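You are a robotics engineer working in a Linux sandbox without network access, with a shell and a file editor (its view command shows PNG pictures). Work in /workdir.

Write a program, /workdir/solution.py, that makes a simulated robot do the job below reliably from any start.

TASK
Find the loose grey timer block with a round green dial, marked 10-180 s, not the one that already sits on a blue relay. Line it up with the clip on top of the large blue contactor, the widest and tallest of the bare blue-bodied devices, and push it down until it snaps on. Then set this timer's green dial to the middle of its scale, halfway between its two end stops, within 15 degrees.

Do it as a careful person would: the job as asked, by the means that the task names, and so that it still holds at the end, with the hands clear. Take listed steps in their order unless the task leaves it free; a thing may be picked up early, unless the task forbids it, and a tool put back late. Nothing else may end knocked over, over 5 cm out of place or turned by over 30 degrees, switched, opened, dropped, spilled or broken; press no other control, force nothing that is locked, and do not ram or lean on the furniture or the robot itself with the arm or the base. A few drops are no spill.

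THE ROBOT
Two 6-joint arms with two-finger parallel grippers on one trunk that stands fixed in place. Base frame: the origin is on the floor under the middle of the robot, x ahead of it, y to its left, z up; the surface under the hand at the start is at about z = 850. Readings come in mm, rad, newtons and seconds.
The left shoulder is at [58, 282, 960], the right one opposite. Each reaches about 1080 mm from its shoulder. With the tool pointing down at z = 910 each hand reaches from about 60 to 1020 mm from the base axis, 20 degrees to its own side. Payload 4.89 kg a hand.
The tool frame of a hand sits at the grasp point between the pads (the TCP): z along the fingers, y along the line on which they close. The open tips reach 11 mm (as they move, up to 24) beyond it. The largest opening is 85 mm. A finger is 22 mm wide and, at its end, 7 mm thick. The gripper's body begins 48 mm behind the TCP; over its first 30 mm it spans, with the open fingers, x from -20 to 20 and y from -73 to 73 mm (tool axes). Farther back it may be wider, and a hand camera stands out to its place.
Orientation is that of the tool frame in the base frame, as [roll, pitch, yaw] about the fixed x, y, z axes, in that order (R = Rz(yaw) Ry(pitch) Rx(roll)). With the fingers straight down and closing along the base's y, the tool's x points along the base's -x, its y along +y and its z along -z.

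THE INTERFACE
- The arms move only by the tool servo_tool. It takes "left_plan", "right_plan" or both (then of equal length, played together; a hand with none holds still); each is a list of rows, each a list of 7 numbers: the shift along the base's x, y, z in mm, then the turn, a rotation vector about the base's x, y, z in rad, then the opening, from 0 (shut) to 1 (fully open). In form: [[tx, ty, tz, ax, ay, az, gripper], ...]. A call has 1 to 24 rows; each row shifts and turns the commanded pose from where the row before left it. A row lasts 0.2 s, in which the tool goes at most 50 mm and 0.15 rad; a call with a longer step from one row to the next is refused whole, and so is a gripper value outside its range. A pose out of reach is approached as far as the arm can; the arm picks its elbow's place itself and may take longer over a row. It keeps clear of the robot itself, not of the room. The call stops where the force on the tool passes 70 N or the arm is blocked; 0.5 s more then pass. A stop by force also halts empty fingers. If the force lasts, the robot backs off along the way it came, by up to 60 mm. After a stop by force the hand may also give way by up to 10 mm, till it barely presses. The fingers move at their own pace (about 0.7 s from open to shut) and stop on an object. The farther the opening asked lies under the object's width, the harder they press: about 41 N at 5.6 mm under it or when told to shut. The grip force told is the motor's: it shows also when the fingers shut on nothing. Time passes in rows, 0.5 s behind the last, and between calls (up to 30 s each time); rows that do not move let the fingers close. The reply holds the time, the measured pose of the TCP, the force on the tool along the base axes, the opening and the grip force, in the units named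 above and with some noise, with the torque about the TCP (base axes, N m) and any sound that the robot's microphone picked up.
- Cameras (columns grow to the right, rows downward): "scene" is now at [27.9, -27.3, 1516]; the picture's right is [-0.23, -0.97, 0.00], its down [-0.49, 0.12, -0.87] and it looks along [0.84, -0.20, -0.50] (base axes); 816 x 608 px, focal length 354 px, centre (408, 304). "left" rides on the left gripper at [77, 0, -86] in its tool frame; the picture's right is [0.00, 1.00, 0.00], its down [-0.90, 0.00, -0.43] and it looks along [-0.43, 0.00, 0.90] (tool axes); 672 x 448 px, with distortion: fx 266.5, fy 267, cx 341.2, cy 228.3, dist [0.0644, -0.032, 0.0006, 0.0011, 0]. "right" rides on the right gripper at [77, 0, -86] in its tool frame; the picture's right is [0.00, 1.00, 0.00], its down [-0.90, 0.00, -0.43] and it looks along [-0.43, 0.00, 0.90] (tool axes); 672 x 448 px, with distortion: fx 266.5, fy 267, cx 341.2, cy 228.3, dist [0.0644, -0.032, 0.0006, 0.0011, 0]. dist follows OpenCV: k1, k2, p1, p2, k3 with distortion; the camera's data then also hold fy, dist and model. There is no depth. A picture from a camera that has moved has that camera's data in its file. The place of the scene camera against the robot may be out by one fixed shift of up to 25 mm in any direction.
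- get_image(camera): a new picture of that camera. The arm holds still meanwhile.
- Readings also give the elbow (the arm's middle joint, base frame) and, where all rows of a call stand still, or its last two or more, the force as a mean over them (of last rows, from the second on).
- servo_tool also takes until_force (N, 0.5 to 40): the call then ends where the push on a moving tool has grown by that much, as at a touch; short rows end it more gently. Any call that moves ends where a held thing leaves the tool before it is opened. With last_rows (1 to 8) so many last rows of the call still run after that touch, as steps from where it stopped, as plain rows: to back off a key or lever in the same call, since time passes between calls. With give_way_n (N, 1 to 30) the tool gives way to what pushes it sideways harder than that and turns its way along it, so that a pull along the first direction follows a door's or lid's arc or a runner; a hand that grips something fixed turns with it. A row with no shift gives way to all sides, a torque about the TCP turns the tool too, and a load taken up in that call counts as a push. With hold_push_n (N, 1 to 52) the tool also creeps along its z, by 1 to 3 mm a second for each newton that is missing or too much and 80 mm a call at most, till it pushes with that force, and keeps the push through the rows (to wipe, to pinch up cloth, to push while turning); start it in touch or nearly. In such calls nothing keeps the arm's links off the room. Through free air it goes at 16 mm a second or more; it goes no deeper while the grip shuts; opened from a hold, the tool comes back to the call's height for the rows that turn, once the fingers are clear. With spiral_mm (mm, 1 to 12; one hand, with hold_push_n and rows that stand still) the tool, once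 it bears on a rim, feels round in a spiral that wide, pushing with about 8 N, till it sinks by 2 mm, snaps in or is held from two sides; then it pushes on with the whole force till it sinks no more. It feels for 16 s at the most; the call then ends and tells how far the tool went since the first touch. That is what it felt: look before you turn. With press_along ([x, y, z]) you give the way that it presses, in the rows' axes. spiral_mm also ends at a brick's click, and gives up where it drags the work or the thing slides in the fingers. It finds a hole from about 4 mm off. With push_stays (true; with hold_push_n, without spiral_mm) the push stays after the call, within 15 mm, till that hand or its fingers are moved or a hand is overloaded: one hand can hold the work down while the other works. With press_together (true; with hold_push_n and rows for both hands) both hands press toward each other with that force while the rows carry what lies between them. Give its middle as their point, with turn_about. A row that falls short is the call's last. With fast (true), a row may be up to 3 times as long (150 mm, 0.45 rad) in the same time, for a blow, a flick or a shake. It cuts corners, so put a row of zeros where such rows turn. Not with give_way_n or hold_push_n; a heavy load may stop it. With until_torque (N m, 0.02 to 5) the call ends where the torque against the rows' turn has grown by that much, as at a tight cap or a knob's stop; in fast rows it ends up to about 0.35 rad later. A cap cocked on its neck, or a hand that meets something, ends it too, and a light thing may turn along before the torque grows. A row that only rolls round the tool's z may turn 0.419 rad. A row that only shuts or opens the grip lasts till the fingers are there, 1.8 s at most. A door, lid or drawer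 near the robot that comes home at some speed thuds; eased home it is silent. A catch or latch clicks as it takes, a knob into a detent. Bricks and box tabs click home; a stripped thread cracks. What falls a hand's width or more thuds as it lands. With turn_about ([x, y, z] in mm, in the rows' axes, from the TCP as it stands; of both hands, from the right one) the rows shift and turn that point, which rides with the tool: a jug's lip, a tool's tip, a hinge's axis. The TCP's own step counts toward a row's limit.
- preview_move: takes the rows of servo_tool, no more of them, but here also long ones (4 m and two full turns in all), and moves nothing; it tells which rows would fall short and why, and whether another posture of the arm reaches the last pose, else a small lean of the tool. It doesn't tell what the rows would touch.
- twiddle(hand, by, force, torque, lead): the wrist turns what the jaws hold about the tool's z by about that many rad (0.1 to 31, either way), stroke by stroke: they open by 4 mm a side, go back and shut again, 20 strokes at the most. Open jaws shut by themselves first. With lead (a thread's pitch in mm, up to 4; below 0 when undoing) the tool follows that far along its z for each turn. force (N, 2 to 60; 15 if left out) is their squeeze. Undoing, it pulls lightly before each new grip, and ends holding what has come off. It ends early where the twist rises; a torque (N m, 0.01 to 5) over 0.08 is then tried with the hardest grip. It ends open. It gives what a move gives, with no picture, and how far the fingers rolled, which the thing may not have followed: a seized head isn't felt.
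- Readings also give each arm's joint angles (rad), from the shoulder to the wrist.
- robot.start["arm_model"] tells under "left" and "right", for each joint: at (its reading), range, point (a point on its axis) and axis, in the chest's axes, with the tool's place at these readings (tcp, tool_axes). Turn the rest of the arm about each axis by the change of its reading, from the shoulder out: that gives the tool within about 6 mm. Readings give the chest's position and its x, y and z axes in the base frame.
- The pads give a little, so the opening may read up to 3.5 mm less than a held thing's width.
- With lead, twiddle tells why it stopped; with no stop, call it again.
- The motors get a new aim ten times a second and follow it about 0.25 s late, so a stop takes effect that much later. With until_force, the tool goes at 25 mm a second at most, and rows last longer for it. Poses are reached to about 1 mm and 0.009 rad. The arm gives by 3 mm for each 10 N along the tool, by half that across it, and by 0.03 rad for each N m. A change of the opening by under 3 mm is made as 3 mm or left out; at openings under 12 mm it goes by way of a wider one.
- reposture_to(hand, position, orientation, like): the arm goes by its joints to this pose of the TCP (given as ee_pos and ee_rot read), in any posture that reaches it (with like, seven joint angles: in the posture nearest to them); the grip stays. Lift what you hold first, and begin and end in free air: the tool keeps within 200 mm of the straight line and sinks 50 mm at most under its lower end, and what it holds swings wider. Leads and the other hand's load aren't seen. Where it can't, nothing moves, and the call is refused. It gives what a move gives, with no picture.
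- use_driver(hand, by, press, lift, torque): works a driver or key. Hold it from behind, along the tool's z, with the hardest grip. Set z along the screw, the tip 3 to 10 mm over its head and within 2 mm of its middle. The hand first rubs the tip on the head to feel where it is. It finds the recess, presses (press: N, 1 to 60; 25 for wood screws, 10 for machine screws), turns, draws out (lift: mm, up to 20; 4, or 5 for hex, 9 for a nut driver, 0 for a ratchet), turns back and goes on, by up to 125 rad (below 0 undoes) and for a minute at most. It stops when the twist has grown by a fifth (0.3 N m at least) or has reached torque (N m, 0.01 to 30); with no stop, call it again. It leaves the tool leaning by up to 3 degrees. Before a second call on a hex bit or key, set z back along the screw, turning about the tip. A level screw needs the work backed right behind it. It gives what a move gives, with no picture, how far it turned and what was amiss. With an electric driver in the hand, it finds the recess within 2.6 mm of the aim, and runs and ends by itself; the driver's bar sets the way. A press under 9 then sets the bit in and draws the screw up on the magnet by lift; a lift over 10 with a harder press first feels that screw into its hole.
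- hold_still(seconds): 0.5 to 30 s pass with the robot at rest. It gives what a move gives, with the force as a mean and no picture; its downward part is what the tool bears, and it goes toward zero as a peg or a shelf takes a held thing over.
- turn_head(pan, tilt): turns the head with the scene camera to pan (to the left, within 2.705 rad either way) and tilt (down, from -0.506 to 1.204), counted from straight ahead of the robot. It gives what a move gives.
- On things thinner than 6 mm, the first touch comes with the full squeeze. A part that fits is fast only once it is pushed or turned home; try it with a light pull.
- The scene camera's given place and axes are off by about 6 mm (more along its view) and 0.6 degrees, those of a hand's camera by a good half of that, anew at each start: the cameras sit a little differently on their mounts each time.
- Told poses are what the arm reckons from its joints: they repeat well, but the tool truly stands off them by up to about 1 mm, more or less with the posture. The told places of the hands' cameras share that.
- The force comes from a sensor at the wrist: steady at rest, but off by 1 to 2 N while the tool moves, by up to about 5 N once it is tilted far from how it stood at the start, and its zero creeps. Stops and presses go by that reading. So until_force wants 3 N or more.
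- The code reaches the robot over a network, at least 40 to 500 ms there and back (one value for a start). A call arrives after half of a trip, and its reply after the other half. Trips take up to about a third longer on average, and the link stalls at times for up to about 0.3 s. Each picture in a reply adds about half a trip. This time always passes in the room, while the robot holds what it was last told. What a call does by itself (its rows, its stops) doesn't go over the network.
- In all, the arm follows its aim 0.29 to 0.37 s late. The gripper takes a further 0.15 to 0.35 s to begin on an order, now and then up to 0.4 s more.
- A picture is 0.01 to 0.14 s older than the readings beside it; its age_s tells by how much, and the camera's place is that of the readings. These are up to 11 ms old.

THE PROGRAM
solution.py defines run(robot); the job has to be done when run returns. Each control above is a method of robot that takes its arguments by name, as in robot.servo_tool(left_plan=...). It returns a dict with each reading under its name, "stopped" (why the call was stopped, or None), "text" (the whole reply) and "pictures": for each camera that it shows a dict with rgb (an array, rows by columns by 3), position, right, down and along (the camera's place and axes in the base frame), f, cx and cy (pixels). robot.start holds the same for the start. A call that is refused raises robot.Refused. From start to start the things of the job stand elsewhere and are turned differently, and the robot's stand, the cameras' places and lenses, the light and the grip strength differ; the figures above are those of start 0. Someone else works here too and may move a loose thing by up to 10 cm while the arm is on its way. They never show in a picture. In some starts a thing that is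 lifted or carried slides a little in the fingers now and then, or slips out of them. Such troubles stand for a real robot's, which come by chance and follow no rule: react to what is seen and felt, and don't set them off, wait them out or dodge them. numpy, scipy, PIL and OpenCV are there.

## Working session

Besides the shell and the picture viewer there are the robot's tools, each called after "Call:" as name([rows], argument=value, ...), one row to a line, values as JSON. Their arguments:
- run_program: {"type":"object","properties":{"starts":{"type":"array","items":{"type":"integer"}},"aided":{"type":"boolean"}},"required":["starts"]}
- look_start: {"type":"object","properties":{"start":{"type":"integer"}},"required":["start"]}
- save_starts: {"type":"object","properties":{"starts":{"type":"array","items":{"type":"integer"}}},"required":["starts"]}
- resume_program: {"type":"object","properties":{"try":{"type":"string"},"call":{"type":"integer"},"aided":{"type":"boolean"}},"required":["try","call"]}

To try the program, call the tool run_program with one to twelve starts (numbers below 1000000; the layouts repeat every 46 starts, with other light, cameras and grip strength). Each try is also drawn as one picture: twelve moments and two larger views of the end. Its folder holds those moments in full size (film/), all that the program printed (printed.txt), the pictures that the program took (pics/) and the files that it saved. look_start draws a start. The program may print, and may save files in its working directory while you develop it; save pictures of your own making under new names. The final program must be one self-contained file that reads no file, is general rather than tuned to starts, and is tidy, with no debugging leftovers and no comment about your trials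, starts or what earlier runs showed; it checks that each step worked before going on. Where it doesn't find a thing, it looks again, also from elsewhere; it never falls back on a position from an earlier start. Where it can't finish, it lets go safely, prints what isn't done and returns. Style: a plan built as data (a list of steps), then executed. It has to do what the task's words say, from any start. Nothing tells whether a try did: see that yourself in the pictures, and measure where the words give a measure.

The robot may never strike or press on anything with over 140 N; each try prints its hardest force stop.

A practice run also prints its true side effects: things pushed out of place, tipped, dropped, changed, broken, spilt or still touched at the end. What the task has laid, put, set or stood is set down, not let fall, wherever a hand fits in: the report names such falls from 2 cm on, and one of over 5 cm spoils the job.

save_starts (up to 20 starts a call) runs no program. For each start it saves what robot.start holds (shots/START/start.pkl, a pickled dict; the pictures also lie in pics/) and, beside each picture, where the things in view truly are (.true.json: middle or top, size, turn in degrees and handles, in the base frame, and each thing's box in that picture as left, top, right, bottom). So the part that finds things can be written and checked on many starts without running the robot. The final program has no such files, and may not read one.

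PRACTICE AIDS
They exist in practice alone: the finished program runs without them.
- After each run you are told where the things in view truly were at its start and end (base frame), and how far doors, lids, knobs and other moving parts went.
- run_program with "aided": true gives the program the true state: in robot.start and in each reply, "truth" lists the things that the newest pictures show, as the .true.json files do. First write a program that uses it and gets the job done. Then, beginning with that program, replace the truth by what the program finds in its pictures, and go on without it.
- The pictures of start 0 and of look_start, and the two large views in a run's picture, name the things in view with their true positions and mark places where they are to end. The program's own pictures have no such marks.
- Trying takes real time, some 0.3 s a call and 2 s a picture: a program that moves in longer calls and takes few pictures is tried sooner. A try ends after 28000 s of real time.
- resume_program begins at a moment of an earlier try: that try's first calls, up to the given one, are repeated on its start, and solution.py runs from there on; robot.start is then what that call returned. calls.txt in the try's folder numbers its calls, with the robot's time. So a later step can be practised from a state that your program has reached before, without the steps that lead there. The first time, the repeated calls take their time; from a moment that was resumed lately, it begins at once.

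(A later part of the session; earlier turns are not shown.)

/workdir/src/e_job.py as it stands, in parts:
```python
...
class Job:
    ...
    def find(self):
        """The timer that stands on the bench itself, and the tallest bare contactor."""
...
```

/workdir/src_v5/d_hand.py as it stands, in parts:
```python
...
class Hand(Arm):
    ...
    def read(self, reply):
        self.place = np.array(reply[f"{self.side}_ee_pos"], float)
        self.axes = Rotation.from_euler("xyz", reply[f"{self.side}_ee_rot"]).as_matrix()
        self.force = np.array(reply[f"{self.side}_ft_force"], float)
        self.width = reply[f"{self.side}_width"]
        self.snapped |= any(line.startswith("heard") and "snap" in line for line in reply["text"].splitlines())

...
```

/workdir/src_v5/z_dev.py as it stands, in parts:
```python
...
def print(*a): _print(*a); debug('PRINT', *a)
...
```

Call:
run_program(starts=[200,201,202,203,204,205,206,207,208,209], aided=true)

```text
start 200: the program ran to its end; ended at 238 s after 145 calls; force stops 0; side effects: big contactor was pushed out of place; picture: runs/038_start200/film.png
truly, at the start (base frame, mm): large contactor middle [966.0, -117.0, 896.0], turned 3.0 degrees; 10-180 s delay dial middle [880.0, -70.0, 903.0], turned to -90.0 degrees (shut -135.0, open 135.0); level timer mode dial middle [799.0, 188.0, 915.0], turned to -0.0 degrees (shut -135.0, open 135.0); level timer range dial middle [812.0, 189.0, 915.0], turned to -0.0 degrees (shut -135.0, open 135.0); level timer time dial middle [825.0, 189.0, 917.0], turned to -0.0 degrees (shut -135.0, open 135.0); phase monitor middle [823.0, 163.0, 890.0], turned -90.0 degrees; level timer middle [815.0, 186.0, 882.0], turned -88.0 degrees; time relay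 middle [823.0, 142.0, 890.0], turned -90.0 degrees; float switch middle [810.0, 243.0, 871.0], turned -112.0 degrees; float switch lead middle [844.0, 215.0, 899.0]; time relay middle [824.0, 119.0, 890.0], turned -90.0 degrees; float middle [805.0, 246.0, 865.0], slid to 5.0 (shut 0.0, open 8.0); current dial middle [869.0, 100.0, 926.0], turned to 0.0 degrees (shut -135.0, open 135.0); push-button contact block middle [798.0, 71.0, 863.0], turned -87.0 degrees; starter stop button middle [869.0, 86.0, 922.0], slid to 4.0 (shut 0.0, open 4.0); contact block catch middle [778.0, 347.0, 858.0], turned to -0.0 degrees (shut 0.0, open 16.0)
truly, at the end (base frame, mm): large contactor middle [1055.0, -129.0, 896.0], turned 23.0 degrees; 10-180 s delay dial middle [1054.0, -128.0, 993.0], turned to 0.5 degrees (shut -135.0, open 135.0); pneumatic timer middle [1054.0, -128.0, 965.0], turned -157.0 degrees; timer release catch middle [1046.0, -108.0, 959.0], turned to -0.0 degrees (shut 0.0, open 16.0); power relay middle [1075.0, 32.0, 863.0], turned -92.0 degrees; dimmer module middle [1133.0, 39.0, 862.0], turned -94.0 degrees; contactor tester probe lid middle [1091.0, -392.0, 999.0], turned to -0.0 degrees (shut 0.0, open 130.0); terminal screwdriver middle [865.0, -215.0, 865.0], turned -2.0 degrees; latching relay middle [1063.0, 84.0, 861.0], turned -87.0 degrees; starter start button middle [870.0, 70.0, 926.0], slid to 0.0 (shut 0.0, open 4.0); power module middle [1208.0, 41.0, 860.0], turned -80.0 degrees; starter stop button middle [869.0, 86.0, 922.0], slid to 4.0 (shut 0.0, open 4.0); sealed relay middle [1158.0, 89.0, 860.0], turned -75.0 degrees; current dial middle [869.0, 100.0, 926.0], turned to 0.0 degrees (shut -135.0, open 135.0); motor starter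 middle [869.0, 84.0, 887.0], turned -89.0 degrees; solid-state relay middle [1106.0, 130.0, 861.0], turned -89.0 degrees
truly, parts that move: 10-180 s delay dial turns from -135 (shut) to 135 (open) degrees: -90 at the start, -90 to 0.5 on the way, 0.5 at the end; level timer mode dial turns from -135 (shut) to 135 (open) degrees: -0 at the start, -0 to -0 on the way, -0 at the end; level timer range dial turns from -135 (shut) to 135 (open) degrees: -0 at the start, -0 to -0 on the way, -0 at the end; level timer time dial turns from -135 (shut) to 135 (open) degrees: -0 at the start, -0 to -0 on the way, -0 at the end; float slides from 0 (shut) to 8 (open) mm: 5 at the start, 5 to 5 on the way, 5 at the end; current dial turns from -135 (shut) to 135 (open) degrees: 0 at the start, 0 to 0 on the way, 0 at the end; starter stop button slides from 0 (shut) to 4 (open) mm: 4 at the start, 4 to 4 on the way, 4 at the end; contact block catch turns from 0 (shut) to 16 (open) degrees: -0 at the start, -0 to -0 on the way, -0 at the end
Could not bring them within one arm's reach: the contactor is not in the jaws.
The timer is on the contactor and its dial is at mid-scale.

start 201: the program ran to its end; ended at 235 s after 141 calls; force stops 0; side effects: none; picture: runs/038_start201/film.png
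truly, at the start (base frame, mm): large contactor middle [1038.0, -56.0, 896.0], turned 162.0 degrees; 10-180 s delay dial middle [830.0, -70.0, 903.0], turned to -90.0 degrees (shut -135.0, open 135.0); level timer mode dial middle [749.0, 188.0, 915.0], turned to -0.0 degrees (shut -135.0, open 135.0); level timer range dial middle [762.0, 189.0, 915.0], turned to -0.0 degrees (shut -135.0, open 135.0); level timer time dial middle [775.0, 189.0, 917.0], turned to -0.0 degrees (shut -135.0, open 135.0); contact block plunger middle [748.0, 333.0, 887.0], slid to -0.0 (shut 0.0, open 3.0); float switch lead middle [794.0, 215.0, 899.0]; float switch middle [760.0, 243.0, 871.0], turned -112.0 degrees; level timer middle [765.0, 186.0, 882.0], turned -88.0 degrees; phase monitor middle [773.0, 163.0, 890.0], turned -90.0 degrees; float middle [755.0, 246.0, 865.0], slid to 5.0 (shut 0.0, open 8.0); label flap middle [813.0, 307.0, 912.0], turned to -0.0 degrees (shut 0.0, open 100.0); time relay middle [773.0, 142.0, 890.0], turned -90.0 degrees; auxiliary contact block middle [748.0, 346.0, 869.0], turned -91.0 degrees; contact block catch middle [728.0, 347.0, 858.0], turned to -0.0 degrees (shut 0.0, open 16.0); contact block plunger middle [749.0, 386.0, 887.0], slid to -0.0 (shut 0.0, open 3.0)
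truly, at the end (base frame, mm): large contactor middle [1041.0, -54.0, 896.0], turned 132.0 degrees; 10-180 s delay dial middle [1039.0, -55.0, 993.0], turned to -0.2 degrees (shut -135.0, open 135.0); pneumatic timer middle [1039.0, -55.0, 965.0], turned -48.0 degrees; timer release catch middle [1024.0, -69.0, 959.0], turned to -0.0 degrees (shut 0.0, open 16.0); power relay middle [1025.0, 32.0, 863.0], turned -92.0 degrees; dimmer module middle [1083.0, 39.0, 862.0], turned -94.0 degrees; latching relay middle [1013.0, 84.0, 861.0], turned -87.0 degrees; power module middle [1158.0, 41.0, 860.0], turned -80.0 degrees; sealed relay middle [1108.0, 89.0, 860.0], turned -75.0 degrees; solid-state relay middle [1056.0, 130.0, 861.0], turned -89.0 degrees; contactor test plunger middle [1020.0, 188.0, 938.0], slid to -0.0 (shut 0.0, open 4.0); flat-pin relay socket middle [1166.0, 97.0, 864.0], turned -85.0 degrees; contact carrier middle [914.0, 169.0, 924.0], slid to -0.0 (shut 0.0, open 4.0); four-pole contactor middle [1021.0, 182.0, 896.0], turned -90.0 degrees; contactor test plunger middle [1126.0, 189.0, 938.0], slid to -0.0 (shut 0.0, open 4.0); flat-pin relay socket middle [1163.0, 133.0, 864.0], turned -87.0 degrees
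truly, parts that move: 10-180 s delay dial turns from -135 (shut) to 135 (open) degrees: -90 at the start, -90 to -0.2 on the way, -0.2 at the end; level timer mode dial turns from -135 (shut) to 135 (open) degrees: -0 at the start, -0 to -0 on the way, -0 at the end; level timer range dial turns from -135 (shut) to 135 (open) degrees: -0 at the start, -0 to -0 on the way, -0 at the end; level timer time dial turns from -135 (shut) to 135 (open) degrees: -0 at the start, -0 to -0 on the way, -0 at the end; contact block plunger slides from 0 (shut) to 3 (open) mm: -0 at the start, -0 to -0 on the way, -0 at the end; float slides from 0 (shut) to 8 (open) mm: 5 at the start, 5 to 5 on the way, 5 at the end; label flap turns from 0 (shut) to 100 (open) degrees: -0 at the start, -0 to -0 on the way, -0 at the end; contact block catch turns from 0 (shut) to 16 (open) degrees: -0 at the start, -0 to -0 on the way, -0 at the end
The timer is on the contactor and its dial is at mid-scale.

start 202: the program ran to its end; ended at 371 s after 183 calls; force stops 0; side effects: none; picture: runs/038_start202/film.png
truly, at the start (base frame, mm): large contactor middle [870.0, -63.0, 896.0], turned -32.0 degrees; 10-180 s delay dial middle [780.0, -70.0, 903.0], turned to -90.0 degrees (shut -135.0, open 135.0); level timer mode dial middle [699.0, 189.0, 915.0], turned to -0.0 degrees (shut -135.0, open 135.0); level timer range dial middle [712.0, 189.0, 915.0], turned to -0.0 degrees (shut -135.0, open 135.0); level timer time dial middle [725.0, 190.0, 917.0], turned to -0.0 degrees (shut -135.0, open 135.0); time relay middle [724.0, 119.0, 890.0], turned -90.0 degrees; time relay middle [723.0, 142.0, 890.0], turned -90.0 degrees; phase monitor middle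 [723.0, 163.0, 890.0], turned -90.0 degrees; current dial middle [769.0, 100.0, 926.0], turned to 0.0 degrees (shut -135.0, open 135.0); level timer middle [715.0, 186.0, 882.0], turned -88.0 degrees; push-button contact block middle [698.0, 71.0, 863.0], turned -87.0 degrees; starter stop button middle [769.0, 86.0, 922.0], slid to 4.0 (shut 0.0, open 4.0); starter start button middle [770.0, 70.0, 926.0], slid to 0.0 (shut 0.0, open 4.0); float switch lead middle [744.0, 215.0, 899.0]; float switch middle [710.0, 243.0, 871.0], turned -112.0 degrees; float middle [705.0, 246.0, 865.0], slid to 5.0 (shut 0.0, open 8.0)
truly, at the end (base frame, mm): large contactor middle [871.0, -64.0, 896.0], turned -33.0 degrees; 10-180 s delay dial middle [872.0, -62.0, 993.0], turned to 0.1 degrees (shut -135.0, open 135.0); pneumatic timer middle [872.0, -62.0, 965.0], turned 147.0 degrees; timer release catch middle [883.0, -45.0, 959.0], turned to -0.0 degrees (shut 0.0, open 16.0); contact carrier middle [872.0, -62.0, 938.0], slid to -0.0 (shut 0.0, open 4.0); starter start button middle [770.0, 70.0, 926.0], slid to 0.0 (shut 0.0, open 4.0); starter stop button middle [769.0, 86.0, 922.0], slid to 4.0 (shut 0.0, open 4.0); current dial middle [769.0, 100.0, 926.0], turned to 0.0 degrees (shut -135.0, open 135.0); power relay middle [975.0, 32.0, 863.0], turned -92.0 degrees; motor starter middle [769.0, 84.0, 887.0], turned -89.0 degrees; latching relay middle [963.0, 84.0, 861.0], turned -87.0 degrees; time relay range dial middle [737.0, 124.0, 931.0], turned to 0.0 degrees (shut -135.0, open 135.0); contact carrier middle [864.0, 169.0, 924.0], slid to -0.0 (shut 0.0, open 4.0); dimmer module middle [1033.0, 39.0, 862.0], turned -94.0 degrees; time relay time dial middle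 [728.0, 124.0, 931.0], turned to 0.0 degrees (shut -135.0, open 135.0); terminal screwdriver middle [765.0, -215.0, 865.0], turned -2.0 degrees
truly, parts that move: 10-180 s delay dial turns from -135 (shut) to 135 (open) degrees: -90 at the start, -90 to 0.1 on the way, 0.1 at the end; level timer mode dial turns from -135 (shut) to 135 (open) degrees: -0 at the start, -0 to -0 on the way, -0 at the end; level timer range dial turns from -135 (shut) to 135 (open) degrees: -0 at the start, -0 to -0 on the way, -0 at the end; level timer time dial turns from -135 (shut) to 135 (open) degrees: -0 at the start, -0 to -0 on the way, -0 at the end; current dial turns from -135 (shut) to 135 (open) degrees: 0 at the start, 0 to 0 on the way, 0 at the end; starter stop button slides from 0 (shut) to 4 (open) mm: 4 at the start, 4 to 4 on the way, 4 at the end; starter start button slides from 0 (shut) to 4 (open) mm: 0 at the start, 0 to 0 on the way, 0 at the end; float slides from 0 (shut) to 8 (open) mm: 5 at the start, 5 to 5 on the way, 5 at the end
Could not snap it onto the contactor: the clip is out of this grasp's reach.
Could not snap it onto the contactor: the clip is out of this grasp's reach.
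The timer is on the contactor and its dial is at mid-scale.

start 203: the program ran to its end; ended at 145 s after 100 calls; force stops 0; side effects: none; picture: runs/038_start203/film.png
truly, at the start (base frame, mm): large contactor middle [1037.0, -72.0, 896.0], turned -97.0 degrees; 10-180 s delay dial middle [880.0, -20.0, 903.0], turned to -90.0 degrees (shut -135.0, open 135.0); level timer mode dial middle [799.0, 238.0, 915.0], turned to -0.0 degrees (shut -135.0, open 135.0); level timer range dial middle [812.0, 239.0, 915.0], turned to -0.0 degrees (shut -135.0, open 135.0); level timer time dial middle [825.0, 239.0, 917.0], turned to -0.0 degrees (shut -135.0, open 135.0); time relay middle [824.0, 169.0, 890.0], turned -90.0 degrees; time relay middle [823.0, 192.0, 890.0], turned -90.0 degrees; phase monitor middle [823.0, 213.0, 890.0], turned -90.0 degrees; push-button contact block middle [798.0, 121.0, 863.0], turned -87.0 degrees; level timer middle [815.0, 236.0, 882.0], turned -88.0 degrees; current dial middle [869.0, 150.0, 926.0], turned to 0.0 degrees (shut -135.0, open 135.0); starter start button middle [870.0, 120.0, 926.0], slid to 0.0 (shut 0.0, open 4.0); starter stop button middle [869.0, 136.0, 922.0], slid to 4.0 (shut 0.0, open 4.0); float switch lead middle [844.0, 265.0, 899.0]; float switch middle [810.0, 293.0, 871.0], turned -112.0 degrees; float middle [805.0, 296.0, 865.0], slid to 5.0 (shut 0.0, open 8.0)
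truly, at the end (base frame, mm): large contactor middle [1037.0, -72.0, 896.0], turned -98.0 degrees; 10-180 s delay dial middle [1039.0, -73.0, 993.0], turned to 0.6 degrees (shut -135.0, open 135.0); pneumatic timer middle [1039.0, -72.0, 965.0], turned -98.0 degrees; timer release catch middle [1018.0, -70.0, 959.0], turned to -0.0 degrees (shut 0.0, open 16.0); power relay middle [1075.0, 82.0, 863.0], turned -92.0 degrees; dimmer module middle [1133.0, 89.0, 862.0], turned -94.0 degrees; terminal screwdriver middle [865.0, -165.0, 865.0], turned -2.0 degrees; contactor tester probe lid middle [1091.0, -342.0, 999.0], turned to -0.0 degrees (shut 0.0, open 130.0); latching relay middle [1063.0, 134.0, 861.0], turned -87.0 degrees; starter start button middle [870.0, 120.0, 926.0], slid to 0.0 (shut 0.0, open 4.0); starter stop button middle [869.0, 136.0, 922.0], slid to 4.0 (shut 0.0, open 4.0); current dial middle [869.0, 150.0, 926.0], turned to 0.0 degrees (shut -135.0, open 135.0); motor starter middle [869.0, 134.0, 887.0], turned -89.0 degrees; power module middle [1208.0, 91.0, 860.0], turned -80.0 degrees; sealed relay middle [1158.0, 139.0, 860.0], turned -75.0 degrees; green box middle [860.0, -300.0, 888.0], turned -90.0 degrees
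truly, parts that move: 10-180 s delay dial turns from -135 (shut) to 135 (open) degrees: -90 at the start, -90 to 0.6 on the way, 0.6 at the end; level timer mode dial turns from -135 (shut) to 135 (open) degrees: -0 at the start, -0 to -0 on the way, -0 at the end; level timer range dial turns from -135 (shut) to 135 (open) degrees: -0 at the start, -0 to -0 on the way, -0 at the end; level timer time dial turns from -135 (shut) to 135 (open) degrees: -0 at the start, -0 to -0 on the way, -0 at the end; current dial turns from -135 (shut) to 135 (open) degrees: 0 at the start, 0 to 0 on the way, 0 at the end; starter start button slides from 0 (shut) to 4 (open) mm: 0 at the start, 0 to 0 on the way, 0 at the end; starter stop button slides from 0 (shut) to 4 (open) mm: 4 at the start, 4 to 4 on the way, 4 at the end; float slides from 0 (shut) to 8 (open) mm: 5 at the start, 5 to 5 on the way, 5 at the end
The timer is on the contactor and its dial is at mid-scale.

start 204: the program ran to its end; ended at 213 s after 127 calls; force stops 0; side effects: none; picture: runs/038_start204/film.png
truly, at the start (base frame, mm): large contactor middle [966.0, -132.0, 896.0], turned 93.0 degrees; 10-180 s delay dial middle [880.0, -120.0, 903.0], turned to -90.0 degrees (shut -135.0, open 135.0); level timer mode dial middle [799.0, 139.0, 915.0], turned to -0.0 degrees (shut -135.0, open 135.0); level timer range dial middle [812.0, 139.0, 915.0], turned to -0.0 degrees (shut -135.0, open 135.0); level timer time dial middle [825.0, 140.0, 917.0], turned to -0.0 degrees (shut -135.0, open 135.0); phase monitor middle [823.0, 113.0, 890.0], turned -90.0 degrees; time relay middle [823.0, 92.0, 890.0], turned -90.0 degrees; level timer middle [815.0, 136.0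, 882.0], turned -88.0 degrees; time relay middle [824.0, 69.0, 890.0], turned -90.0 degrees; float switch middle [810.0, 193.0, 871.0], turned -112.0 degrees; float middle [805.0, 196.0, 865.0], slid to 5.0 (shut 0.0, open 8.0); push-button contact block middle [798.0, 21.0, 863.0], turned -87.0 degrees; float switch lead middle [844.0, 165.0, 899.0]; current dial middle [869.0, 50.0, 926.0], turned to 0.0 degrees (shut -135.0, open 135.0); green box middle [860.0, -400.0, 888.0], turned -90.0 degrees; starter stop button middle [869.0, 36.0, 922.0], slid to 4.0 (shut 0.0, open 4.0)
truly, at the end (base frame, mm): large contactor middle [977.0, -185.0, 896.0], turned 84.0 degrees; 10-180 s delay dial middle [975.0, -185.0, 993.0], turned to -0.5 degrees (shut -135.0, open 135.0); pneumatic timer middle [975.0, -185.0, 965.0], turned -96.0 degrees; timer release catch middle [954.0, -182.0, 959.0], turned to -0.0 degrees (shut 0.0, open 16.0); terminal screwdriver middle [865.0, -265.0, 865.0], turned -2.0 degrees; starter start button middle [870.0, 20.0, 926.0], slid to 0.0 (shut 0.0, open 4.0); power relay middle [1075.0, -18.0, 863.0], turned -92.0 degrees; starter stop button middle [869.0, 36.0, 922.0], slid to 4.0 (shut 0.0, open 4.0); contactor tester spring probe middle [1084.0, -434.0, 1022.0], slid to -0.0 (shut 0.0, open 22.0); motor starter middle [869.0, 34.0, 887.0], turned -89.0 degrees; latching relay middle [1063.0, 34.0, 861.0], turned -87.0 degrees; contactor tester probe lid middle [1091.0, -442.0, 999.0], turned to -0.0 degrees (shut 0.0, open 130.0); dimmer module middle [1133.0, -11.0, 862.0], turned -94.0 degrees; green box middle [860.0, -400.0, 888.0], turned -90.0 degrees; contactor tester spring probe middle [1124.0, -434.0, 1022.0], slid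 to -0.0 (shut 0.0, open 22.0); contactor tester spring probe middle [1084.0, -456.0, 1022.0], slid to -0.0 (shut 0.0, open 22.0)
truly, parts that move: 10-180 s delay dial turns from -135 (shut) to 135 (open) degrees: -90 at the start, -90 to -0.5 on the way, -0.5 at the end; level timer mode dial turns from -135 (shut) to 135 (open) degrees: -0 at the start, -0 to -0 on the way, -0 at the end; level timer range dial turns from -135 (shut) to 135 (open) degrees: -0 at the start, -0 to -0 on the way, -0 at the end; level timer time dial turns from -135 (shut) to 135 (open) degrees: -0 at the start, -0 to -0 on the way, -0 at the end; float slides from 0 (shut) to 8 (open) mm: 5 at the start, 5 to 5 on the way, 5 at the end; current dial turns from -135 (shut) to 135 (open) degrees: 0 at the start, 0 to 0 on the way, 0 at the end; starter stop button slides from 0 (shut) to 4 (open) mm: 4 at the start, 4 to 4 on the way, 4 at the end; contact block catch turns from 0 (shut) to 16 (open) degrees: -0 at the start, -0 to -0 on the way, -0 at the end
Could not pick up the timer: stopped in row 8 (right hand): the held thing left the tool; the commanded pose is now the measured one.
The timer is on the contactor and its dial is at mid-scale.

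start 205: the program ran to its end; ended at 199 s after 122 calls; force stops 0; side effects: none; picture: runs/038_start205/film.png
truly, at the start (base frame, mm): large contactor middle [922.0, -75.0, 896.0], turned 118.0 degrees; 10-180 s delay dial middle [830.0, -20.0, 903.0], turned to -90.0 degrees (shut -135.0, open 135.0); level timer mode dial middle [749.0, 238.0, 915.0], turned to -0.0 degrees (shut -135.0, open 135.0); level timer range dial middle [762.0, 239.0, 915.0], turned to -0.0 degrees (shut -135.0, open 135.0); level timer time dial middle [775.0, 239.0, 917.0], turned to -0.0 degrees (shut -135.0, open 135.0); time relay middle [774.0, 169.0, 890.0], turned -90.0 degrees; time relay middle [773.0, 192.0, 890.0], turned -90.0 degrees; phase monitor middle [773.0, 213.0, 890.0], turned -90.0 degrees; current dial middle [819.0, 150.0, 926.0], turned to 0.0 degrees (shut -135.0, open 135.0); starter start button middle [820.0, 120.0, 926.0], slid to 0.0 (shut 0.0, open 4.0); starter stop button middle [819.0, 136.0, 922.0], slid to 4.0 (shut 0.0, open 4.0); level timer middle [765.0, 236.0, 882.0], turned -88.0 degrees; push-button contact block middle [748.0, 121.0, 863.0], turned -87.0 degrees; float switch lead middle [794.0, 265.0, 899.0]; float switch middle [760.0, 293.0, 871.0], turned -112.0 degrees; motor starter middle [819.0, 134.0, 887.0], turned -89.0 degrees
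truly, at the end (base frame, mm): large contactor middle [923.0, -75.0, 896.0], turned 116.0 degrees; 10-180 s delay dial middle [922.0, -76.0, 993.0], turned to -1.0 degrees (shut -135.0, open 135.0); pneumatic timer middle [922.0, -76.0, 965.0], turned -65.0 degrees; timer release catch middle [903.0, -85.0, 959.0], turned to -0.0 degrees (shut 0.0, open 16.0); contact carrier middle [922.0, -76.0, 938.0], slid to -0.0 (shut 0.0, open 4.0); terminal screwdriver middle [815.0, -165.0, 865.0], turned -2.0 degrees; starter start button middle [820.0, 120.0, 926.0], slid to 0.0 (shut 0.0, open 4.0); power relay middle [1025.0, 82.0, 863.0], turned -92.0 degrees; starter stop button middle [819.0, 136.0, 922.0], slid to 4.0 (shut 0.0, open 4.0); current dial middle [819.0, 150.0, 926.0], turned to 0.0 degrees (shut -135.0, open 135.0); motor starter middle [819.0, 134.0, 887.0], turned -89.0 degrees; latching relay middle [1013.0, 134.0, 861.0], turned -87.0 degrees; dimmer module middle [1083.0, 89.0, 862.0], turned -94.0 degrees; contactor tester probe lid middle [1041.0, -342.0, 999.0], turned to -0.0 degrees (shut 0.0, open 130.0); green box middle [810.0, -300.0, 888.0], turned -90.0 degrees; time relay range dial middle [787.0, 174.0, 931.0], turned to 0.0 degrees (shut -135.0, open 135.0)
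truly, parts that move: 10-180 s delay dial turns from -135 (shut) to 135 (open) degrees: -90 at the start, -90 to -1 on the way, -1 at the end; level timer mode dial turns from -135 (shut) to 135 (open) degrees: -0 at the start, -0 to -0 on the way, -0 at the end; level timer range dial turns from -135 (shut) to 135 (open) degrees: -0 at the start, -0 to -0 on the way, -0 at the end; level timer time dial turns from -135 (shut) to 135 (open) degrees: -0 at the start, -0 to -0 on the way, -0 at the end; current dial turns from -135 (shut) to 135 (open) degrees: 0 at the start, 0 to 0 on the way, 0 at the end; starter start button slides from 0 (shut) to 4 (open) mm: 0 at the start, 0 to 0 on the way, 0 at the end; starter stop button slides from 0 (shut) to 4 (open) mm: 4 at the start, 4 to 4 on the way, 4 at the end; contact block plunger slides from 0 (shut) to 3 (open) mm: -0 at the start, -0 to -0 on the way, -0 at the end
The timer is on the contactor and its dial is at mid-scale.

start 206: the program ran to its end; ended at 213 s after 121 calls; force stops 0; side effects: none; picture: runs/038_start206/film.png
truly, at the start (base frame, mm): large contactor middle [963.0, -7.0, 896.0], turned -31.0 degrees; 10-180 s delay dial middle [830.0, -20.0, 903.0], turned to -90.0 degrees (shut -135.0, open 135.0); level timer mode dial middle [749.0, 238.0, 915.0], turned to -0.0 degrees (shut -135.0, open 135.0); level timer range dial middle [762.0, 239.0, 915.0], turned to -0.0 degrees (shut -135.0, open 135.0); level timer time dial middle [775.0, 239.0, 917.0], turned to -0.0 degrees (shut -135.0, open 135.0); time relay middle [774.0, 169.0, 890.0], turned -90.0 degrees; time relay middle [773.0, 192.0, 890.0], turned -90.0 degrees; phase monitor middle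 [773.0, 213.0, 890.0], turned -90.0 degrees; push-button contact block middle [748.0, 121.0, 863.0], turned -87.0 degrees; current dial middle [819.0, 150.0, 926.0], turned to 0.0 degrees (shut -135.0, open 135.0); starter start button middle [820.0, 120.0, 926.0], slid to 0.0 (shut 0.0, open 4.0); level timer middle [765.0, 236.0, 882.0], turned -88.0 degrees; starter stop button middle [819.0, 136.0, 922.0], slid to 4.0 (shut 0.0, open 4.0); float switch lead middle [794.0, 265.0, 899.0]; float switch middle [760.0, 293.0, 871.0], turned -112.0 degrees; float middle [755.0, 296.0, 865.0], slid to 5.0 (shut 0.0, open 8.0)
truly, at the end (base frame, mm): large contactor middle [901.0, 39.0, 896.0], turned -32.0 degrees; 10-180 s delay dial middle [902.0, 40.0, 993.0], turned to 0.6 degrees (shut -135.0, open 135.0); pneumatic timer middle [901.0, 40.0, 965.0], turned -32.0 degrees; timer release catch middle [890.0, 23.0, 959.0], turned to -0.0 degrees (shut 0.0, open 16.0); contact carrier middle [901.0, 40.0, 938.0], slid to -0.0 (shut 0.0, open 4.0); starter start button middle [820.0, 120.0, 926.0], slid to 0.0 (shut 0.0, open 4.0); starter stop button middle [819.0, 136.0, 922.0], slid to 4.0 (shut 0.0, open 4.0); current dial middle [819.0, 150.0, 926.0], turned to 0.0 degrees (shut -135.0, open 135.0); motor starter middle [819.0, 134.0, 887.0], turned -89.0 degrees; time relay range dial middle [787.0, 174.0, 931.0], turned to 0.0 degrees (shut -135.0, open 135.0); time relay time dial middle [778.0, 174.0, 931.0], turned to 0.0 degrees (shut -135.0, open 135.0); contact carrier middle [914.0, 219.0, 924.0], slid to -0.0 (shut 0.0, open 4.0); power relay middle [1025.0, 82.0, 863.0], turned -92.0 degrees; time relay range dial middle [786.0, 197.0, 931.0], turned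 to 0.0 degrees (shut -135.0, open 135.0); time relay time dial middle [778.0, 197.0, 931.0], turned to 0.0 degrees (shut -135.0, open 135.0); latching relay middle [1013.0, 134.0, 861.0], turned -87.0 degrees
truly, parts that move: 10-180 s delay dial turns from -135 (shut) to 135 (open) degrees: -90 at the start, -90 to 0.6 on the way, 0.6 at the end; level timer mode dial turns from -135 (shut) to 135 (open) degrees: -0 at the start, -0 to -0 on the way, -0 at the end; level timer range dial turns from -135 (shut) to 135 (open) degrees: -0 at the start, -0 to -0 on the way, -0 at the end; level timer time dial turns from -135 (shut) to 135 (open) degrees: -0 at the start, -0 to -0 on the way, -0 at the end; current dial turns from -135 (shut) to 135 (open) degrees: 0 at the start, 0 to 0 on the way, 0 at the end; starter start button slides from 0 (shut) to 4 (open) mm: 0 at the start, 0 to 0 on the way, 0 at the end; starter stop button slides from 0 (shut) to 4 (open) mm: 4 at the start, 4 to 4 on the way, 4 at the end; float slides from 0 (shut) to 8 (open) mm: 5 at the start, 5 to 5 on the way, 5 at the end
The timer is on the contactor and its dial is at mid-scale.

start 207: the program ran to its end; ended at 139 s after 86 calls; force stops 0; side effects: none; picture: runs/038_start207/film.png
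truly, at the start (base frame, mm): large contactor middle [918.0, 95.0, 896.0], turned 81.0 degrees; 10-180 s delay dial middle [830.0, -20.0, 903.0], turned to -90.0 degrees (shut -135.0, open 135.0); level timer mode dial middle [749.0, 239.0, 915.0], turned to -0.0 degrees (shut -135.0, open 135.0); level timer range dial middle [762.0, 239.0, 915.0], turned to -0.0 degrees (shut -135.0, open 135.0); level timer time dial middle [775.0, 240.0, 917.0], turned to -0.0 degrees (shut -135.0, open 135.0); contact block plunger middle [748.0, 383.0, 887.0], slid to -0.0 (shut 0.0, open 3.0); float switch middle [760.0, 293.0, 871.0], turned -112.0 degrees; float middle [755.0, 296.0, 865.0], slid to 5.0 (shut 0.0, open 8.0); level timer middle [765.0, 236.0, 882.0], turned -88.0 degrees; phase monitor middle [773.0, 213.0, 890.0], turned -90.0 degrees; contact block catch middle [728.0, 397.0, 858.0], turned to -0.0 degrees (shut 0.0, open 16.0); float switch lead middle [794.0, 265.0, 899.0]; auxiliary contact block middle [748.0, 396.0, 869.0], turned -91.0 degrees; time relay middle [773.0, 192.0, 890.0], turned -90.0 degrees; time relay middle [774.0, 169.0, 890.0], turned -90.0 degrees; label flap middle [813.0, 357.0, 912.0], turned to -0.0 degrees (shut 0.0, open 100.0)
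truly, at the end (base frame, mm): large contactor middle [920.0, 95.0, 896.0], turned 81.0 degrees; 10-180 s delay dial middle [919.0, 95.0, 993.0], turned to -1.0 degrees (shut -135.0, open 135.0); pneumatic timer middle [919.0, 95.0, 965.0], turned -99.0 degrees; timer release catch middle [898.0, 99.0, 959.0], turned to -0.0 degrees (shut 0.0, open 16.0); contact carrier middle [919.0, 95.0, 938.0], slid to -0.0 (shut 0.0, open 4.0); starter start button middle [820.0, 120.0, 926.0], slid to 0.0 (shut 0.0, open 4.0); starter stop button middle [819.0, 136.0, 922.0], slid to 4.0 (shut 0.0, open 4.0); current dial middle [819.0, 150.0, 926.0], turned to 0.0 degrees (shut -135.0, open 135.0); contact carrier middle [914.0, 219.0, 924.0], slid to -0.0 (shut 0.0, open 4.0); motor starter middle [819.0, 134.0, 887.0], turned -89.0 degrees; control relay middle [912.0, 219.0, 889.0], turned -89.0 degrees; contactor test plunger middle [1020.0, 238.0, 938.0], slid to -0.0 (shut 0.0, open 4.0); latching relay middle [1013.0, 134.0, 861.0], turned -87.0 degrees; power relay middle [1025.0, 82.0, 863.0], turned -92.0 degrees; contact carrier middle [910.0, 272.0, 924.0], slid to -0.0 (shut 0.0, open 4.0); time relay middle [774.0, 169.0, 890.0], turned -90.0 degrees
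truly, parts that move: 10-180 s delay dial turns from -135 (shut) to 135 (open) degrees: -90 at the start, -90 to -1 on the way, -1 at the end; level timer mode dial turns from -135 (shut) to 135 (open) degrees: -0 at the start, -0 to -0 on the way, -0 at the end; level timer range dial turns from -135 (shut) to 135 (open) degrees: -0 at the start, -0 to -0 on the way, -0 at the end; level timer time dial turns from -135 (shut) to 135 (open) degrees: -0 at the start, -0 to -0 on the way, -0 at the end; contact block plunger slides from 0 (shut) to 3 (open) mm: -0 at the start, -0 to -0 on the way, -0 at the end; float slides from 0 (shut) to 8 (open) mm: 5 at the start, 5 to 5 on the way, 5 at the end; contact block catch turns from 0 (shut) to 16 (open) degrees: -0 at the start, -0 to -0 on the way, -0 at the end; label flap turns from 0 (shut) to 100 (open) degrees: -0 at the start, -0 to -0 on the way, -0 at the end
The timer is on the contactor and its dial is at mid-scale.

start 208: the program ran to its end; ended at 225 s after 147 calls; force stops 0; side effects: none; picture: runs/038_start208/film.png
truly, at the start (base frame, mm): large contactor middle [976.0, -10.0, 896.0], turned -148.0 degrees; 10-180 s delay dial middle [880.0, -70.0, 903.0], turned to -90.0 degrees (shut -135.0, open 135.0); green box middle [860.0, -350.0, 888.0], turned -90.0 degrees; level timer mode dial middle [799.0, 188.0, 915.0], turned to -0.0 degrees (shut -135.0, open 135.0); level timer range dial middle [812.0, 189.0, 915.0], turned to -0.0 degrees (shut -135.0, open 135.0); terminal screwdriver middle [865.0, -215.0, 865.0], turned -2.0 degrees; level timer time dial middle [825.0, 189.0, 917.0], turned to -0.0 degrees (shut -135.0, open 135.0); time relay middle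 [823.0, 142.0, 890.0], turned -90.0 degrees; phase monitor middle [823.0, 163.0, 890.0], turned -90.0 degrees; time relay middle [824.0, 119.0, 890.0], turned -90.0 degrees; level timer middle [815.0, 186.0, 882.0], turned -88.0 degrees; push-button contact block middle [798.0, 71.0, 863.0], turned -87.0 degrees; float switch middle [810.0, 243.0, 871.0], turned -112.0 degrees; float middle [805.0, 246.0, 865.0], slid to 5.0 (shut 0.0, open 8.0); float switch lead middle [844.0, 215.0, 899.0]; current dial middle [869.0, 100.0, 926.0], turned to 0.0 degrees (shut -135.0, open 135.0)
truly, at the end (base frame, mm): large contactor middle [976.0, -11.0, 896.0], turned -150.0 degrees; 10-180 s delay dial middle [977.0, -12.0, 993.0], turned to -4.2 degrees (shut -135.0, open 135.0); pneumatic timer middle [977.0, -12.0, 965.0], turned -150.0 degrees; timer release catch middle [966.0, 6.0, 959.0], turned to -0.0 degrees (shut 0.0, open 16.0); motor starter middle [869.0, 84.0, 887.0], turned -89.0 degrees; power relay middle [1075.0, 32.0, 863.0], turned -92.0 degrees; latching relay middle [1063.0, 84.0, 861.0], turned -87.0 degrees; control relay middle [962.0, 168.0, 889.0], turned -89.0 degrees; time relay middle [824.0, 119.0, 890.0], turned -90.0 degrees; dimmer module middle [1133.0, 39.0, 862.0], turned -94.0 degrees; four-pole contactor middle [1071.0, 182.0, 896.0], turned -90.0 degrees; time relay middle [823.0, 142.0, 890.0], turned -90.0 degrees; solid-state relay middle [1106.0, 130.0, 861.0], turned -89.0 degrees; push-button contact block middle [798.0, 71.0, 863.0], turned -87.0 degrees; phase monitor middle [823.0, 163.0, 890.0], turned -90.0 degrees; control relay middle [962.0, 221.0, 889.0], turned 91.0 degrees
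truly, parts that move: 10-180 s delay dial turns from -135 (shut) to 135 (open) degrees: -90 at the start, -90 to -4.2 on the way, -4.2 at the end; level timer mode dial turns from -135 (shut) to 135 (open) degrees: -0 at the start, -0 to -0 on the way, -0 at the end; level timer range dial turns from -135 (shut) to 135 (open) degrees: -0 at the start, -0 to -0 on the way, -0 at the end; level timer time dial turns from -135 (shut) to 135 (open) degrees: -0 at the start, -0 to -0 on the way, -0 at the end; float slides from 0 (shut) to 8 (open) mm: 5 at the start, 5 to 5 on the way, 5 at the end; current dial turns from -135 (shut) to 135 (open) degrees: 0 at the start, 0 to 0 on the way, 0 at the end; timer release catch turns from 0 (shut) to 16 (open) degrees: -0 at the start, -0 to -0 on the way, -0 at the end; starter start button slides from 0 (shut) to 4 (open) mm: 0 at the start, 0 to 0 on the way, 0 at the end
Could not measure both from close by: the close views do not agree.
The timer is on the contactor and its dial is at mid-scale.

start 209: the program ran to its end; ended at 263 s after 155 calls; force stops 0; side effects: none; picture: runs/038_start209/film.png
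truly, at the start (base frame, mm): large contactor middle [1019.0, -159.0, 896.0], turned 0.0 degrees; 10-180 s delay dial middle [880.0, -120.0, 903.0], turned to -90.0 degrees (shut -135.0, open 135.0); level timer mode dial middle [799.0, 138.0, 915.0], turned to -0.0 degrees (shut -135.0, open 135.0); level timer range dial middle [812.0, 139.0, 915.0], turned to -0.0 degrees (shut -135.0, open 135.0); level timer time dial middle [825.0, 139.0, 917.0], turned to -0.0 degrees (shut -135.0, open 135.0); float switch middle [810.0, 193.0, 871.0], turned -112.0 degrees; float middle [805.0, 196.0, 865.0], slid to 5.0 (shut 0.0, open 8.0); level timer middle [815.0, 136.0, 882.0], turned -88.0 degrees; contact block catch middle [778.0, 297.0, 858.0], turned to -0.0 degrees (shut 0.0, open 16.0); phase monitor middle [823.0, 113.0, 890.0], turned -90.0 degrees; auxiliary contact block middle [798.0, 296.0, 869.0], turned -91.0 degrees; time relay middle [823.0, 92.0, 890.0], turned -90.0 degrees; float switch lead middle [844.0, 165.0, 899.0]; time relay middle [824.0, 69.0, 890.0], turned -90.0 degrees; contact block catch middle [779.0, 349.0, 858.0], turned to -0.0 degrees (shut 0.0, open 16.0); label flap middle [863.0, 257.0, 912.0], turned to -0.0 degrees (shut 0.0, open 100.0)
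truly, at the end (base frame, mm): large contactor middle [1018.0, -157.0, 896.0], turned 0.0 degrees; 10-180 s delay dial middle [1018.0, -156.0, 993.0], turned to 0.4 degrees (shut -135.0, open 135.0); pneumatic timer middle [1018.0, -156.0, 965.0], turned 0.0 degrees; timer release catch middle [1018.0, -177.0, 959.0], turned to -0.0 degrees (shut 0.0, open 16.0); contact carrier middle [1018.0, -156.0, 938.0], slid to -0.0 (shut 0.0, open 4.0); power relay middle [1075.0, -18.0, 863.0], turned -92.0 degrees; starter start button middle [870.0, 20.0, 926.0], slid to 0.0 (shut 0.0, open 4.0); dimmer module middle [1133.0, -11.0, 862.0], turned -94.0 degrees; latching relay middle [1063.0, 34.0, 861.0], turned -87.0 degrees; terminal screwdriver middle [865.0, -265.0, 865.0], turned -2.0 degrees; starter stop button middle [869.0, 36.0, 922.0], slid to 4.0 (shut 0.0, open 4.0); current dial middle [869.0, 50.0, 926.0], turned to 0.0 degrees (shut -135.0, open 135.0); motor starter middle [869.0, 34.0, 887.0], turned -89.0 degrees; contactor tester probe lid middle [1091.0, -442.0, 999.0], turned to -0.0 degrees (shut 0.0, open 130.0); sealed relay middle [1158.0, 39.0, 860.0], turned -75.0 degrees; contact carrier middle [964.0, 118.0, 924.0], slid to -0.0 (shut 0.0, open 4.0)
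truly, parts that move: 10-180 s delay dial turns from -135 (shut) to 135 (open) degrees: -90 at the start, -90 to 0.4 on the way, 0.4 at the end; level timer mode dial turns from -135 (shut) to 135 (open) degrees: -0 at the start, -0 to -0 on the way, -0 at the end; level timer range dial turns from -135 (shut) to 135 (open) degrees: -0 at the start, -0 to -0 on the way, -0 at the end; level timer time dial turns from -135 (shut) to 135 (open) degrees: -0 at the start, -0 to -0 on the way, -0 at the end; float slides from 0 (shut) to 8 (open) mm: 5 at the start, 5 to 5 on the way, 5 at the end; contact block catch turns from 0 (shut) to 16 (open) degrees: -0 at the start, -0 to -0 on the way, -0 at the end; contact block catch turns from 0 (shut) to 16 (open) degrees: -0 at the start, -0 to -0 on the way, -0 at the end; label flap turns from 0 (shut) to 100 (open) degrees: -0 at the start, -0 to -0 on the way, -0 at the end
The timer is on the contactor and its dial is at mid-scale.
```

```bash
cd /workdir && for s in 200 201; do echo == $s; cut -c1-150 runs/038_start$s/log.txt | grep -v "done \|see timer" | sed 's/catch -0//; s/  */ /g'; done
```

```text
== 200
[9s c4] truth pneum [880, -70, 875] y-90 t0 large [966, -117, 896] y3 t0 dial -90 
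[20s c9] truth pneum [880, -70, 875] y-90 t0 large [1050, -128, 896] y4 t0 dial -90 
[42s c25] calib right 0.17 [-1. 1.8 2.8] [ 0.5 0.3 -0. ] 850.58
[51s c33] see contactor [1049.5 -128.1 850.6] y3.9 off 0.2
[51s c33] plan contactor right tilt 35 19>36
[69s c40] see contactor [1050.3 -128.2 850.6] y4.0 off 0.8
[74s c43] PRINT Could not bring them within one arm's reach: the contactor is not in the jaws.
[96s c54] truth pneum [880, -70, 875] y-90 t0 large [1052, -127, 896] y6 t0 dial -90 
[111s c63] see contactor [1051.4 -126.9 850.6] y6.3 off 0.9
[111s c63] plan contactor right tilt 35 16>33
[129s c70] see contactor [1052.2 -126.9 850.6] y6.3 off 0.7
[144s c80] truth pneum [880, -70, 875] y-90 t0 large [1053, -128, 896] y23 t0 dial -90 
[144s c80] see contactor [1053.1 -128.7 850.6] y23.5 off 2.1
[144s c80] plan seat right tilt 50 90>23
[158s c87] took 50.40 [-34.7 -1.8 36. ]
[161s c89] truth pneum [882, -70, 992] y-91 t0 large [1053, -128, 896] y23 t0 dial -90 
[161s c89] held cost 1.40 5 0.03 0.01
[164s c91] truth pneum [971, -165, 989] y-156 t5 large [1053, -128, 896] y23 t0 dial -90 
[164s c91] held cost 2.41 4 -2.75 3.84
[164s c91] see contactor [1053.4 -128.1 850.6] y23.5 off 0.7
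[164s c91] held [-35.2 1.1 39.7] 179.87 [ 972.5 -166.3 965.2] y-155.6 tilt 50.4>46.6
[173s c96] touch [-0.2 -0.1 2.2] [0.1 0.3 1.9] False
[176s c97] STOP stopped in row 6 (right hand): it sank and bears again, or is held from two sides; the com [1048.4 -130.1 994. ]
[176s c97] heard: snap
[176s c97] spiral [-0.3 -1.2 0.6] [0.9 0.6 2. ] True
[180s c101] truth pneum [1053, -127, 965] y-157 t0 large [1053, -128, 896] y23 t0 dial -90 
[180s c101] dial -90.00 0.84 203.41
[192s c109] grip 34.40 [-0.3 -0.9 0.8] [55. 54. 20.]
[196s c111] turned [-1.6 -0.4 0.2] [ 0.7 -2. 19.6] 0.20
[199s c115] truth pneum [1054, -128, 965] y-157 t0 large [1054, -129, 896] y23 t0 dial -56.3 
[199s c115] dial -56.00 0.83 203.32
[210s c123] grip 33.60 [0.2 0. 0.9] [62. 58. 22.]
[214s c125] turned [-1.1 -0.8 0.3] [ 1. -1.5 20. ] 0.19
[218s c129] truth pneum [1054, -128, 965] y-157 t0 large [1054, -129, 896] y23 t0 dial -21.2 
[218s c129] dial -22.00 0.87 203.18
[228s c137] grip 33.60 [-0.1 0.4 -0.4] [55. 42. 20.]
[231s c139] turned [-0.4 -0.2 -0.3] [ 0.5 -1. 19.1] 0.18
[235s c143] truth pneum [1054, -128, 965] y-157 t0 large [1055, -129, 896] y23 t0 dial 0.5 
[235s c143] dial 0.00 0.87 202.84
[238s c145] PRINT The timer is on the contactor and its dial is at mid-scale.
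== 201
[9s c4] truth pneum [830, -70, 875] y-90 t0 large [1038, -56, 896] y162 t0 dial -90 
[43s c25] calib right 0.07 [-1.9 -4. -1.6] [0. 0. 0.3] 850.65
[54s c33] see contactor [1037.8 -58.7 850.6] y162.2 off 0.1
[54s c33] plan contactor right tilt 58 52>28
[74s c40] see contactor [1037.9 -58.6 850.6] y162.1 off 0.2
[91s c50] truth pneum [830, -70, 875] y-90 t0 large [1040, -54, 896] y133 t0 dial -90 
[91s c50] see contactor [1039.2 -57. 850.6] y132.5 off 6.0
[91s c50] plan timer right tilt 15 90>120
[106s c57] took 49.90 [-13.4 0.1 50.6]
[114s c63] truth pneum [830, -69, 875] y-60 t0 large [1040, -54, 896] y133 t0 dial -90 
[114s c63] plan seat right tilt 55 29>43
[130s c70] took 42.90 [-21.7 -0.5 21.2]
[134s c72] truth pneum [831, -69, 992] y-61 t0 large [1040, -54, 896] y133 t0 dial -90 
[134s c72] held cost 0.18 4 -0.14 0.05
[137s c74] truth pneum [966, -124, 992] y-47 t0 large [1040, -54, 896] y133 t0 dial -90 
[137s c74] held cost 0.15 5 -0.41 0.10
[137s c74] see contactor [1039.6 -57.2 850.6] y132.5 off 0.4
[137s c74] held [-21.8 -0.5 21.1] -90.46 [ 965.8 -125.6 968.8] y-47.5 tilt 54.9>54.9
[148s c79] heard: snap
[148s c79] touch [-0.8 0.2 0.3] [0. 0.1 2.1] True
[152s c83] truth pneum [1040, -56, 965] y-47 t0 large [1041, -55, 896] y133 t0 dial -90 
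[152s c83] dial -90.00 0.85 312.52
[164s c91] grip 32.80 [-0.3 -0.2 0.6] [55. 50. 24.]
[168s c93] turned [-0.9 -0.5 -0.3] [ 1.1 -1.4 19.9] -0.06
[172s c97] truth pneum [1040, -55, 965] y-47 t0 large [1041, -54, 896] y133 t0 dial -65 
[172s c97] dial -64.00 0.86 312.29
[184s c105] grip 33.60 [0.1 0.6 0.2] [55. 50. 24.]
[188s c107] turned [-0.4 0.3 -0.1] [ 1.4 0.9 19.6] -0.01
[193s c111] truth pneum [1040, -55, 965] y-47 t0 large [1041, -54, 896] y133 t0 dial -39.6 
[193s c111] dial -40.00 0.85 312.27
[205s c119] grip 33.60 [0.5 0.1 0. ] [55. 50. 24.]
[209s c121] turned [-0.3 -0.2 -0.4] [ 1.5 0.9 19.4] 0.02
[213s c125] truth pneum [1040, -55, 965] y-47 t0 large [1041, -54, 896] y133 t0 dial -13.7 
[213s c125] dial -14.00 0.85 312.25
[224s c133] grip 33.10 [0.4 0.7 0.4] [55. 38. 24.]
[228s c135] turned [-0.1 0.4 0. ] [ 1.1 0.7 19.5] 0.00
[232s c139] truth pneum [1039, -55, 965] y-48 t0 large [1041, -54, 896] y132 t0 dial -0.2 
[232s c139] dial 0.00 0.84 311.89
[235s c141] PRINT The timer is on the contactor and its dial is at mid-scale.
```

```bash
cd /workdir && echo == 202; cut -c1-150 runs/038_start202/log.txt | grep -v "done \|see timer" | sed 's/catch -0//; s/  */ /g' | head -32; echo == 208;  cut -c1-150 runs/038_start208/log.txt | sed 's/catch -0//; s/  */ /g' | head -12
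```

```text
== 202
[10s c4] truth pneum [780, -70, 875] y-90 t0 large [870, -63, 896] y-32 t0 dial -90 
[50s c25] calib right 0.15 [-1. 1.1 -1. ] [-0.1 0.1 0.3] 850.20
[63s c33] see contactor [871.8 -63. 850.2] y-31.8 off 0.6
[63s c33] plan timer right tilt 15 360>325
[80s c40] took 42.30 [-8.2 -0.5 32.9]
[90s c46] truth pneum [780, -70, 875] y-125 t0 large [870, -63, 896] y-32 t0 dial -90 
[90s c46] plan seat right tilt 15 145>58
[114s c56] took 42.30 [-7. 0.1 32.5]
[118s c58] truth pneum [778, -68, 972] y-125 t22 large [870, -63, 896] y-32 t0 dial -90 
[118s c58] held cost 7.31 3 -17.56 23.20
[120s c59] PRINT Could not snap it onto the contactor: the clip is out of this grasp's reach.
[147s c71] truth pneum [770, -64, 875] y-125 t0 large [870, -63, 896] y-32 t0 dial -90 
[177s c88] see contactor [871.6 -62.7 850.2] y-31.8 off 1.2
[177s c88] plan seat right tilt 15 145>58
[204s c98] took 42.30 [-6.7 0.1 32.3]
[207s c100] truth pneum [768, -62, 976] y-125 t18 large [870, -63, 896] y-32 t0 dial -90 
[207s c100] held cost 6.64 3 -13.42 19.00
[210s c101] PRINT Could not snap it onto the contactor: the clip is out of this grasp's reach.
[238s c113] truth pneum [763, -59, 875] y-125 t0 large [870, -63, 896] y-32 t0 dial -90 
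[268s c130] see contactor [871.6 -62.6 850.2] y-31.8 off 1.6
[268s c130] plan seat right tilt 15 145>58
[295s c140] took 42.30 [-7.3 0.1 32.2]
[298s c142] truth pneum [763, -58, 992] y-125 t0 large [870, -63, 896] y-32 t0 dial -90 
[298s c142] held cost 0.56 4 0.64 -0.04
[303s c144] truth pneum [837, -115, 992] y148 t0 large [870, -63, 896] y-32 t0 dial -90 
[303s c144] held cost 0.06 5 0.59 0.00
[303s c144] see contactor [871.7 -62.1 850.2] y-31.9 off 0.6
[303s c144] held [-6.9 0.8 32.3] 90.17 [ 837.9 -115. 967.8] y148.0 tilt 14.8>14.8
[314s c149] heard: snap
[314s c149] touch [-0. -0.2 0.3] [ 0.1 -0.7 1.4] True
[319s c153] truth pneum [871, -62, 965] y148 t0 large [870, -63, 896] y-32 t0 dial -90 
[319s c153] dial -90.00 0.81 147.93
== 208
[8s c4] truth pneum [880, -70, 875] y-90 t0 large [976, -10, 896] y-148 t0 dial -90 
[10s c6] done find the timer and the contactor
[10s c6] done stand the timer up if it has fallen
[22s c13] truth large [976, -10, 896] y-148 t0 dial -90
[27s c17] truth pneum [880, -70, 875] y-90 t0 large [976, -10, 896] y-148 t0 dial -90 
[39s c25] PRINT Could not measure both from close by: the close views do not agree.
[46s c32] done find the timer and the contactor
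[46s c32] done stand the timer up if it has fallen
[58s c39] truth large [976, -10, 896] y-148 t0 dial -90
[62s c43] truth pneum [880, -70, 875] y-90 t0 large [976, -10, 896] y-148 t0 dial -90 
[74s c51] calib right 0.18 [-1.7 -5.8 3.2] [ 0.3 -0.1 0.2] 849.11
[79s c55] see timer [880. -70.8 849.1] y89.9 off 0.2
```

```bash
cd /workdir && cat > /tmp/a.py <<'E'
import glob,re,math,os
for f in sorted(glob.glob('runs/*/log.txt')):
    s=open(f).read()
    P=[(m.start(),eval(m[1]),float(m[2])) for m in re.finditer(r'large (\[.*?\]) y(\S+)',s)]
    if not P: continue
    k=s.find('plan contactor'); c=s.find(' calib')
    after=[p for p in P if p[0]<(k if k>0 else c if c>0 else 1e9)][-1:]
    if not after: continue
    a,b,e=P[0],after[0],P[-1]
    w=math.dist(a[1],b[1])
    if k>0 or w>75: print(f[5:-8].ljust(14),'nudge' if k>0 else '     ',f"worker {w:.0f}mm {b[2]-a[2]:.0f}deg; then {math.dist(b[1],e[1]):.0f}mm {e[2]-b[2]:.0f}deg; total {math.dist(a[1],e[1]):.0f}", 'done' if 'dial is at mid' in s else '')
E
python3 /tmp/a.py; ls runs/038_start200 | grep -v pkl; cat runs/038_start200/printed.txt; grep -ril "side eff\|out of place" runs/038_start200 | head
```

```text
014_start10    nudge worker 0mm 0deg; then 0mm 0deg; total 0 
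015_start10    nudge worker 0mm 0deg; then 29mm -9deg; total 29 
015_start20    nudge worker 0mm 0deg; then 2mm -10deg; total 2 
015_start43          worker 94mm 3deg; then 1mm -1deg; total 95 done
015_start44    nudge worker 0mm 0deg; then 87mm 0deg; total 87 
015_start5     nudge worker 0mm 0deg; then 11mm -4deg; total 11 
019_start20          worker 80mm 0deg; then 1mm 0deg; total 81 done
019_start44    nudge worker 0mm 0deg; then 1mm 9deg; total 1 done
020_start43          worker 82mm 1deg; then 1mm -1deg; total 81 done
021_start10          worker 79mm -1deg; then 1mm -1deg; total 78 done
021_start18          worker 77mm 0deg; then 1mm 0deg; total 76 done
025_start11          worker 85mm 1deg; then 1mm -1deg; total 84 done
025_start12          worker 82mm 5deg; then 1mm -1deg; total 81 done
025_start13          worker 96mm -2deg; then 1mm 0deg; total 95 done
025_start23          worker 85mm 2deg; then 1mm -1deg; total 86 done
025_start33          worker 80mm -2deg; then 11mm -6deg; total 84 done
029_start39          worker 95mm -1deg; then 2mm 0deg; total 96 done
029_start42          worker 92mm -2deg; then 0mm 0deg; total 92 done
029_start51    nudge worker 0mm 0deg; then 2mm -10deg; total 2 done
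029_start86          worker 76mm 0deg; then 1mm -2deg; total 75 done
029_start90    nudge worker 0mm 0deg; then 2mm 9deg; total 2 done
030_start102   nudge worker 0mm 0deg; then 1mm 16deg; total 1 done
030_start132         worker 77mm -1deg; then 1mm -3deg; total 75 done
030_start96          worker 78mm 2deg; then 2mm -3deg; total 78 done
038_start200   nudge worker 85mm 1deg; then 5mm 19deg; total 90 done
038_start201   nudge worker 0mm 0deg; then 4mm -30deg; total 4 done
038_start204   nudge worker 0mm 0deg; then 54mm -9deg; total 54 done
038_start206         worker 79mm 0deg; then 2mm -1deg; total 77 done
calls.txt
film
film.png
log.txt
pics
printed.txt
solution.py
Could not bring them within one arm's reach: the contactor is not in the jaws.
The timer is on the contactor and its dial is at mid-scale.
```

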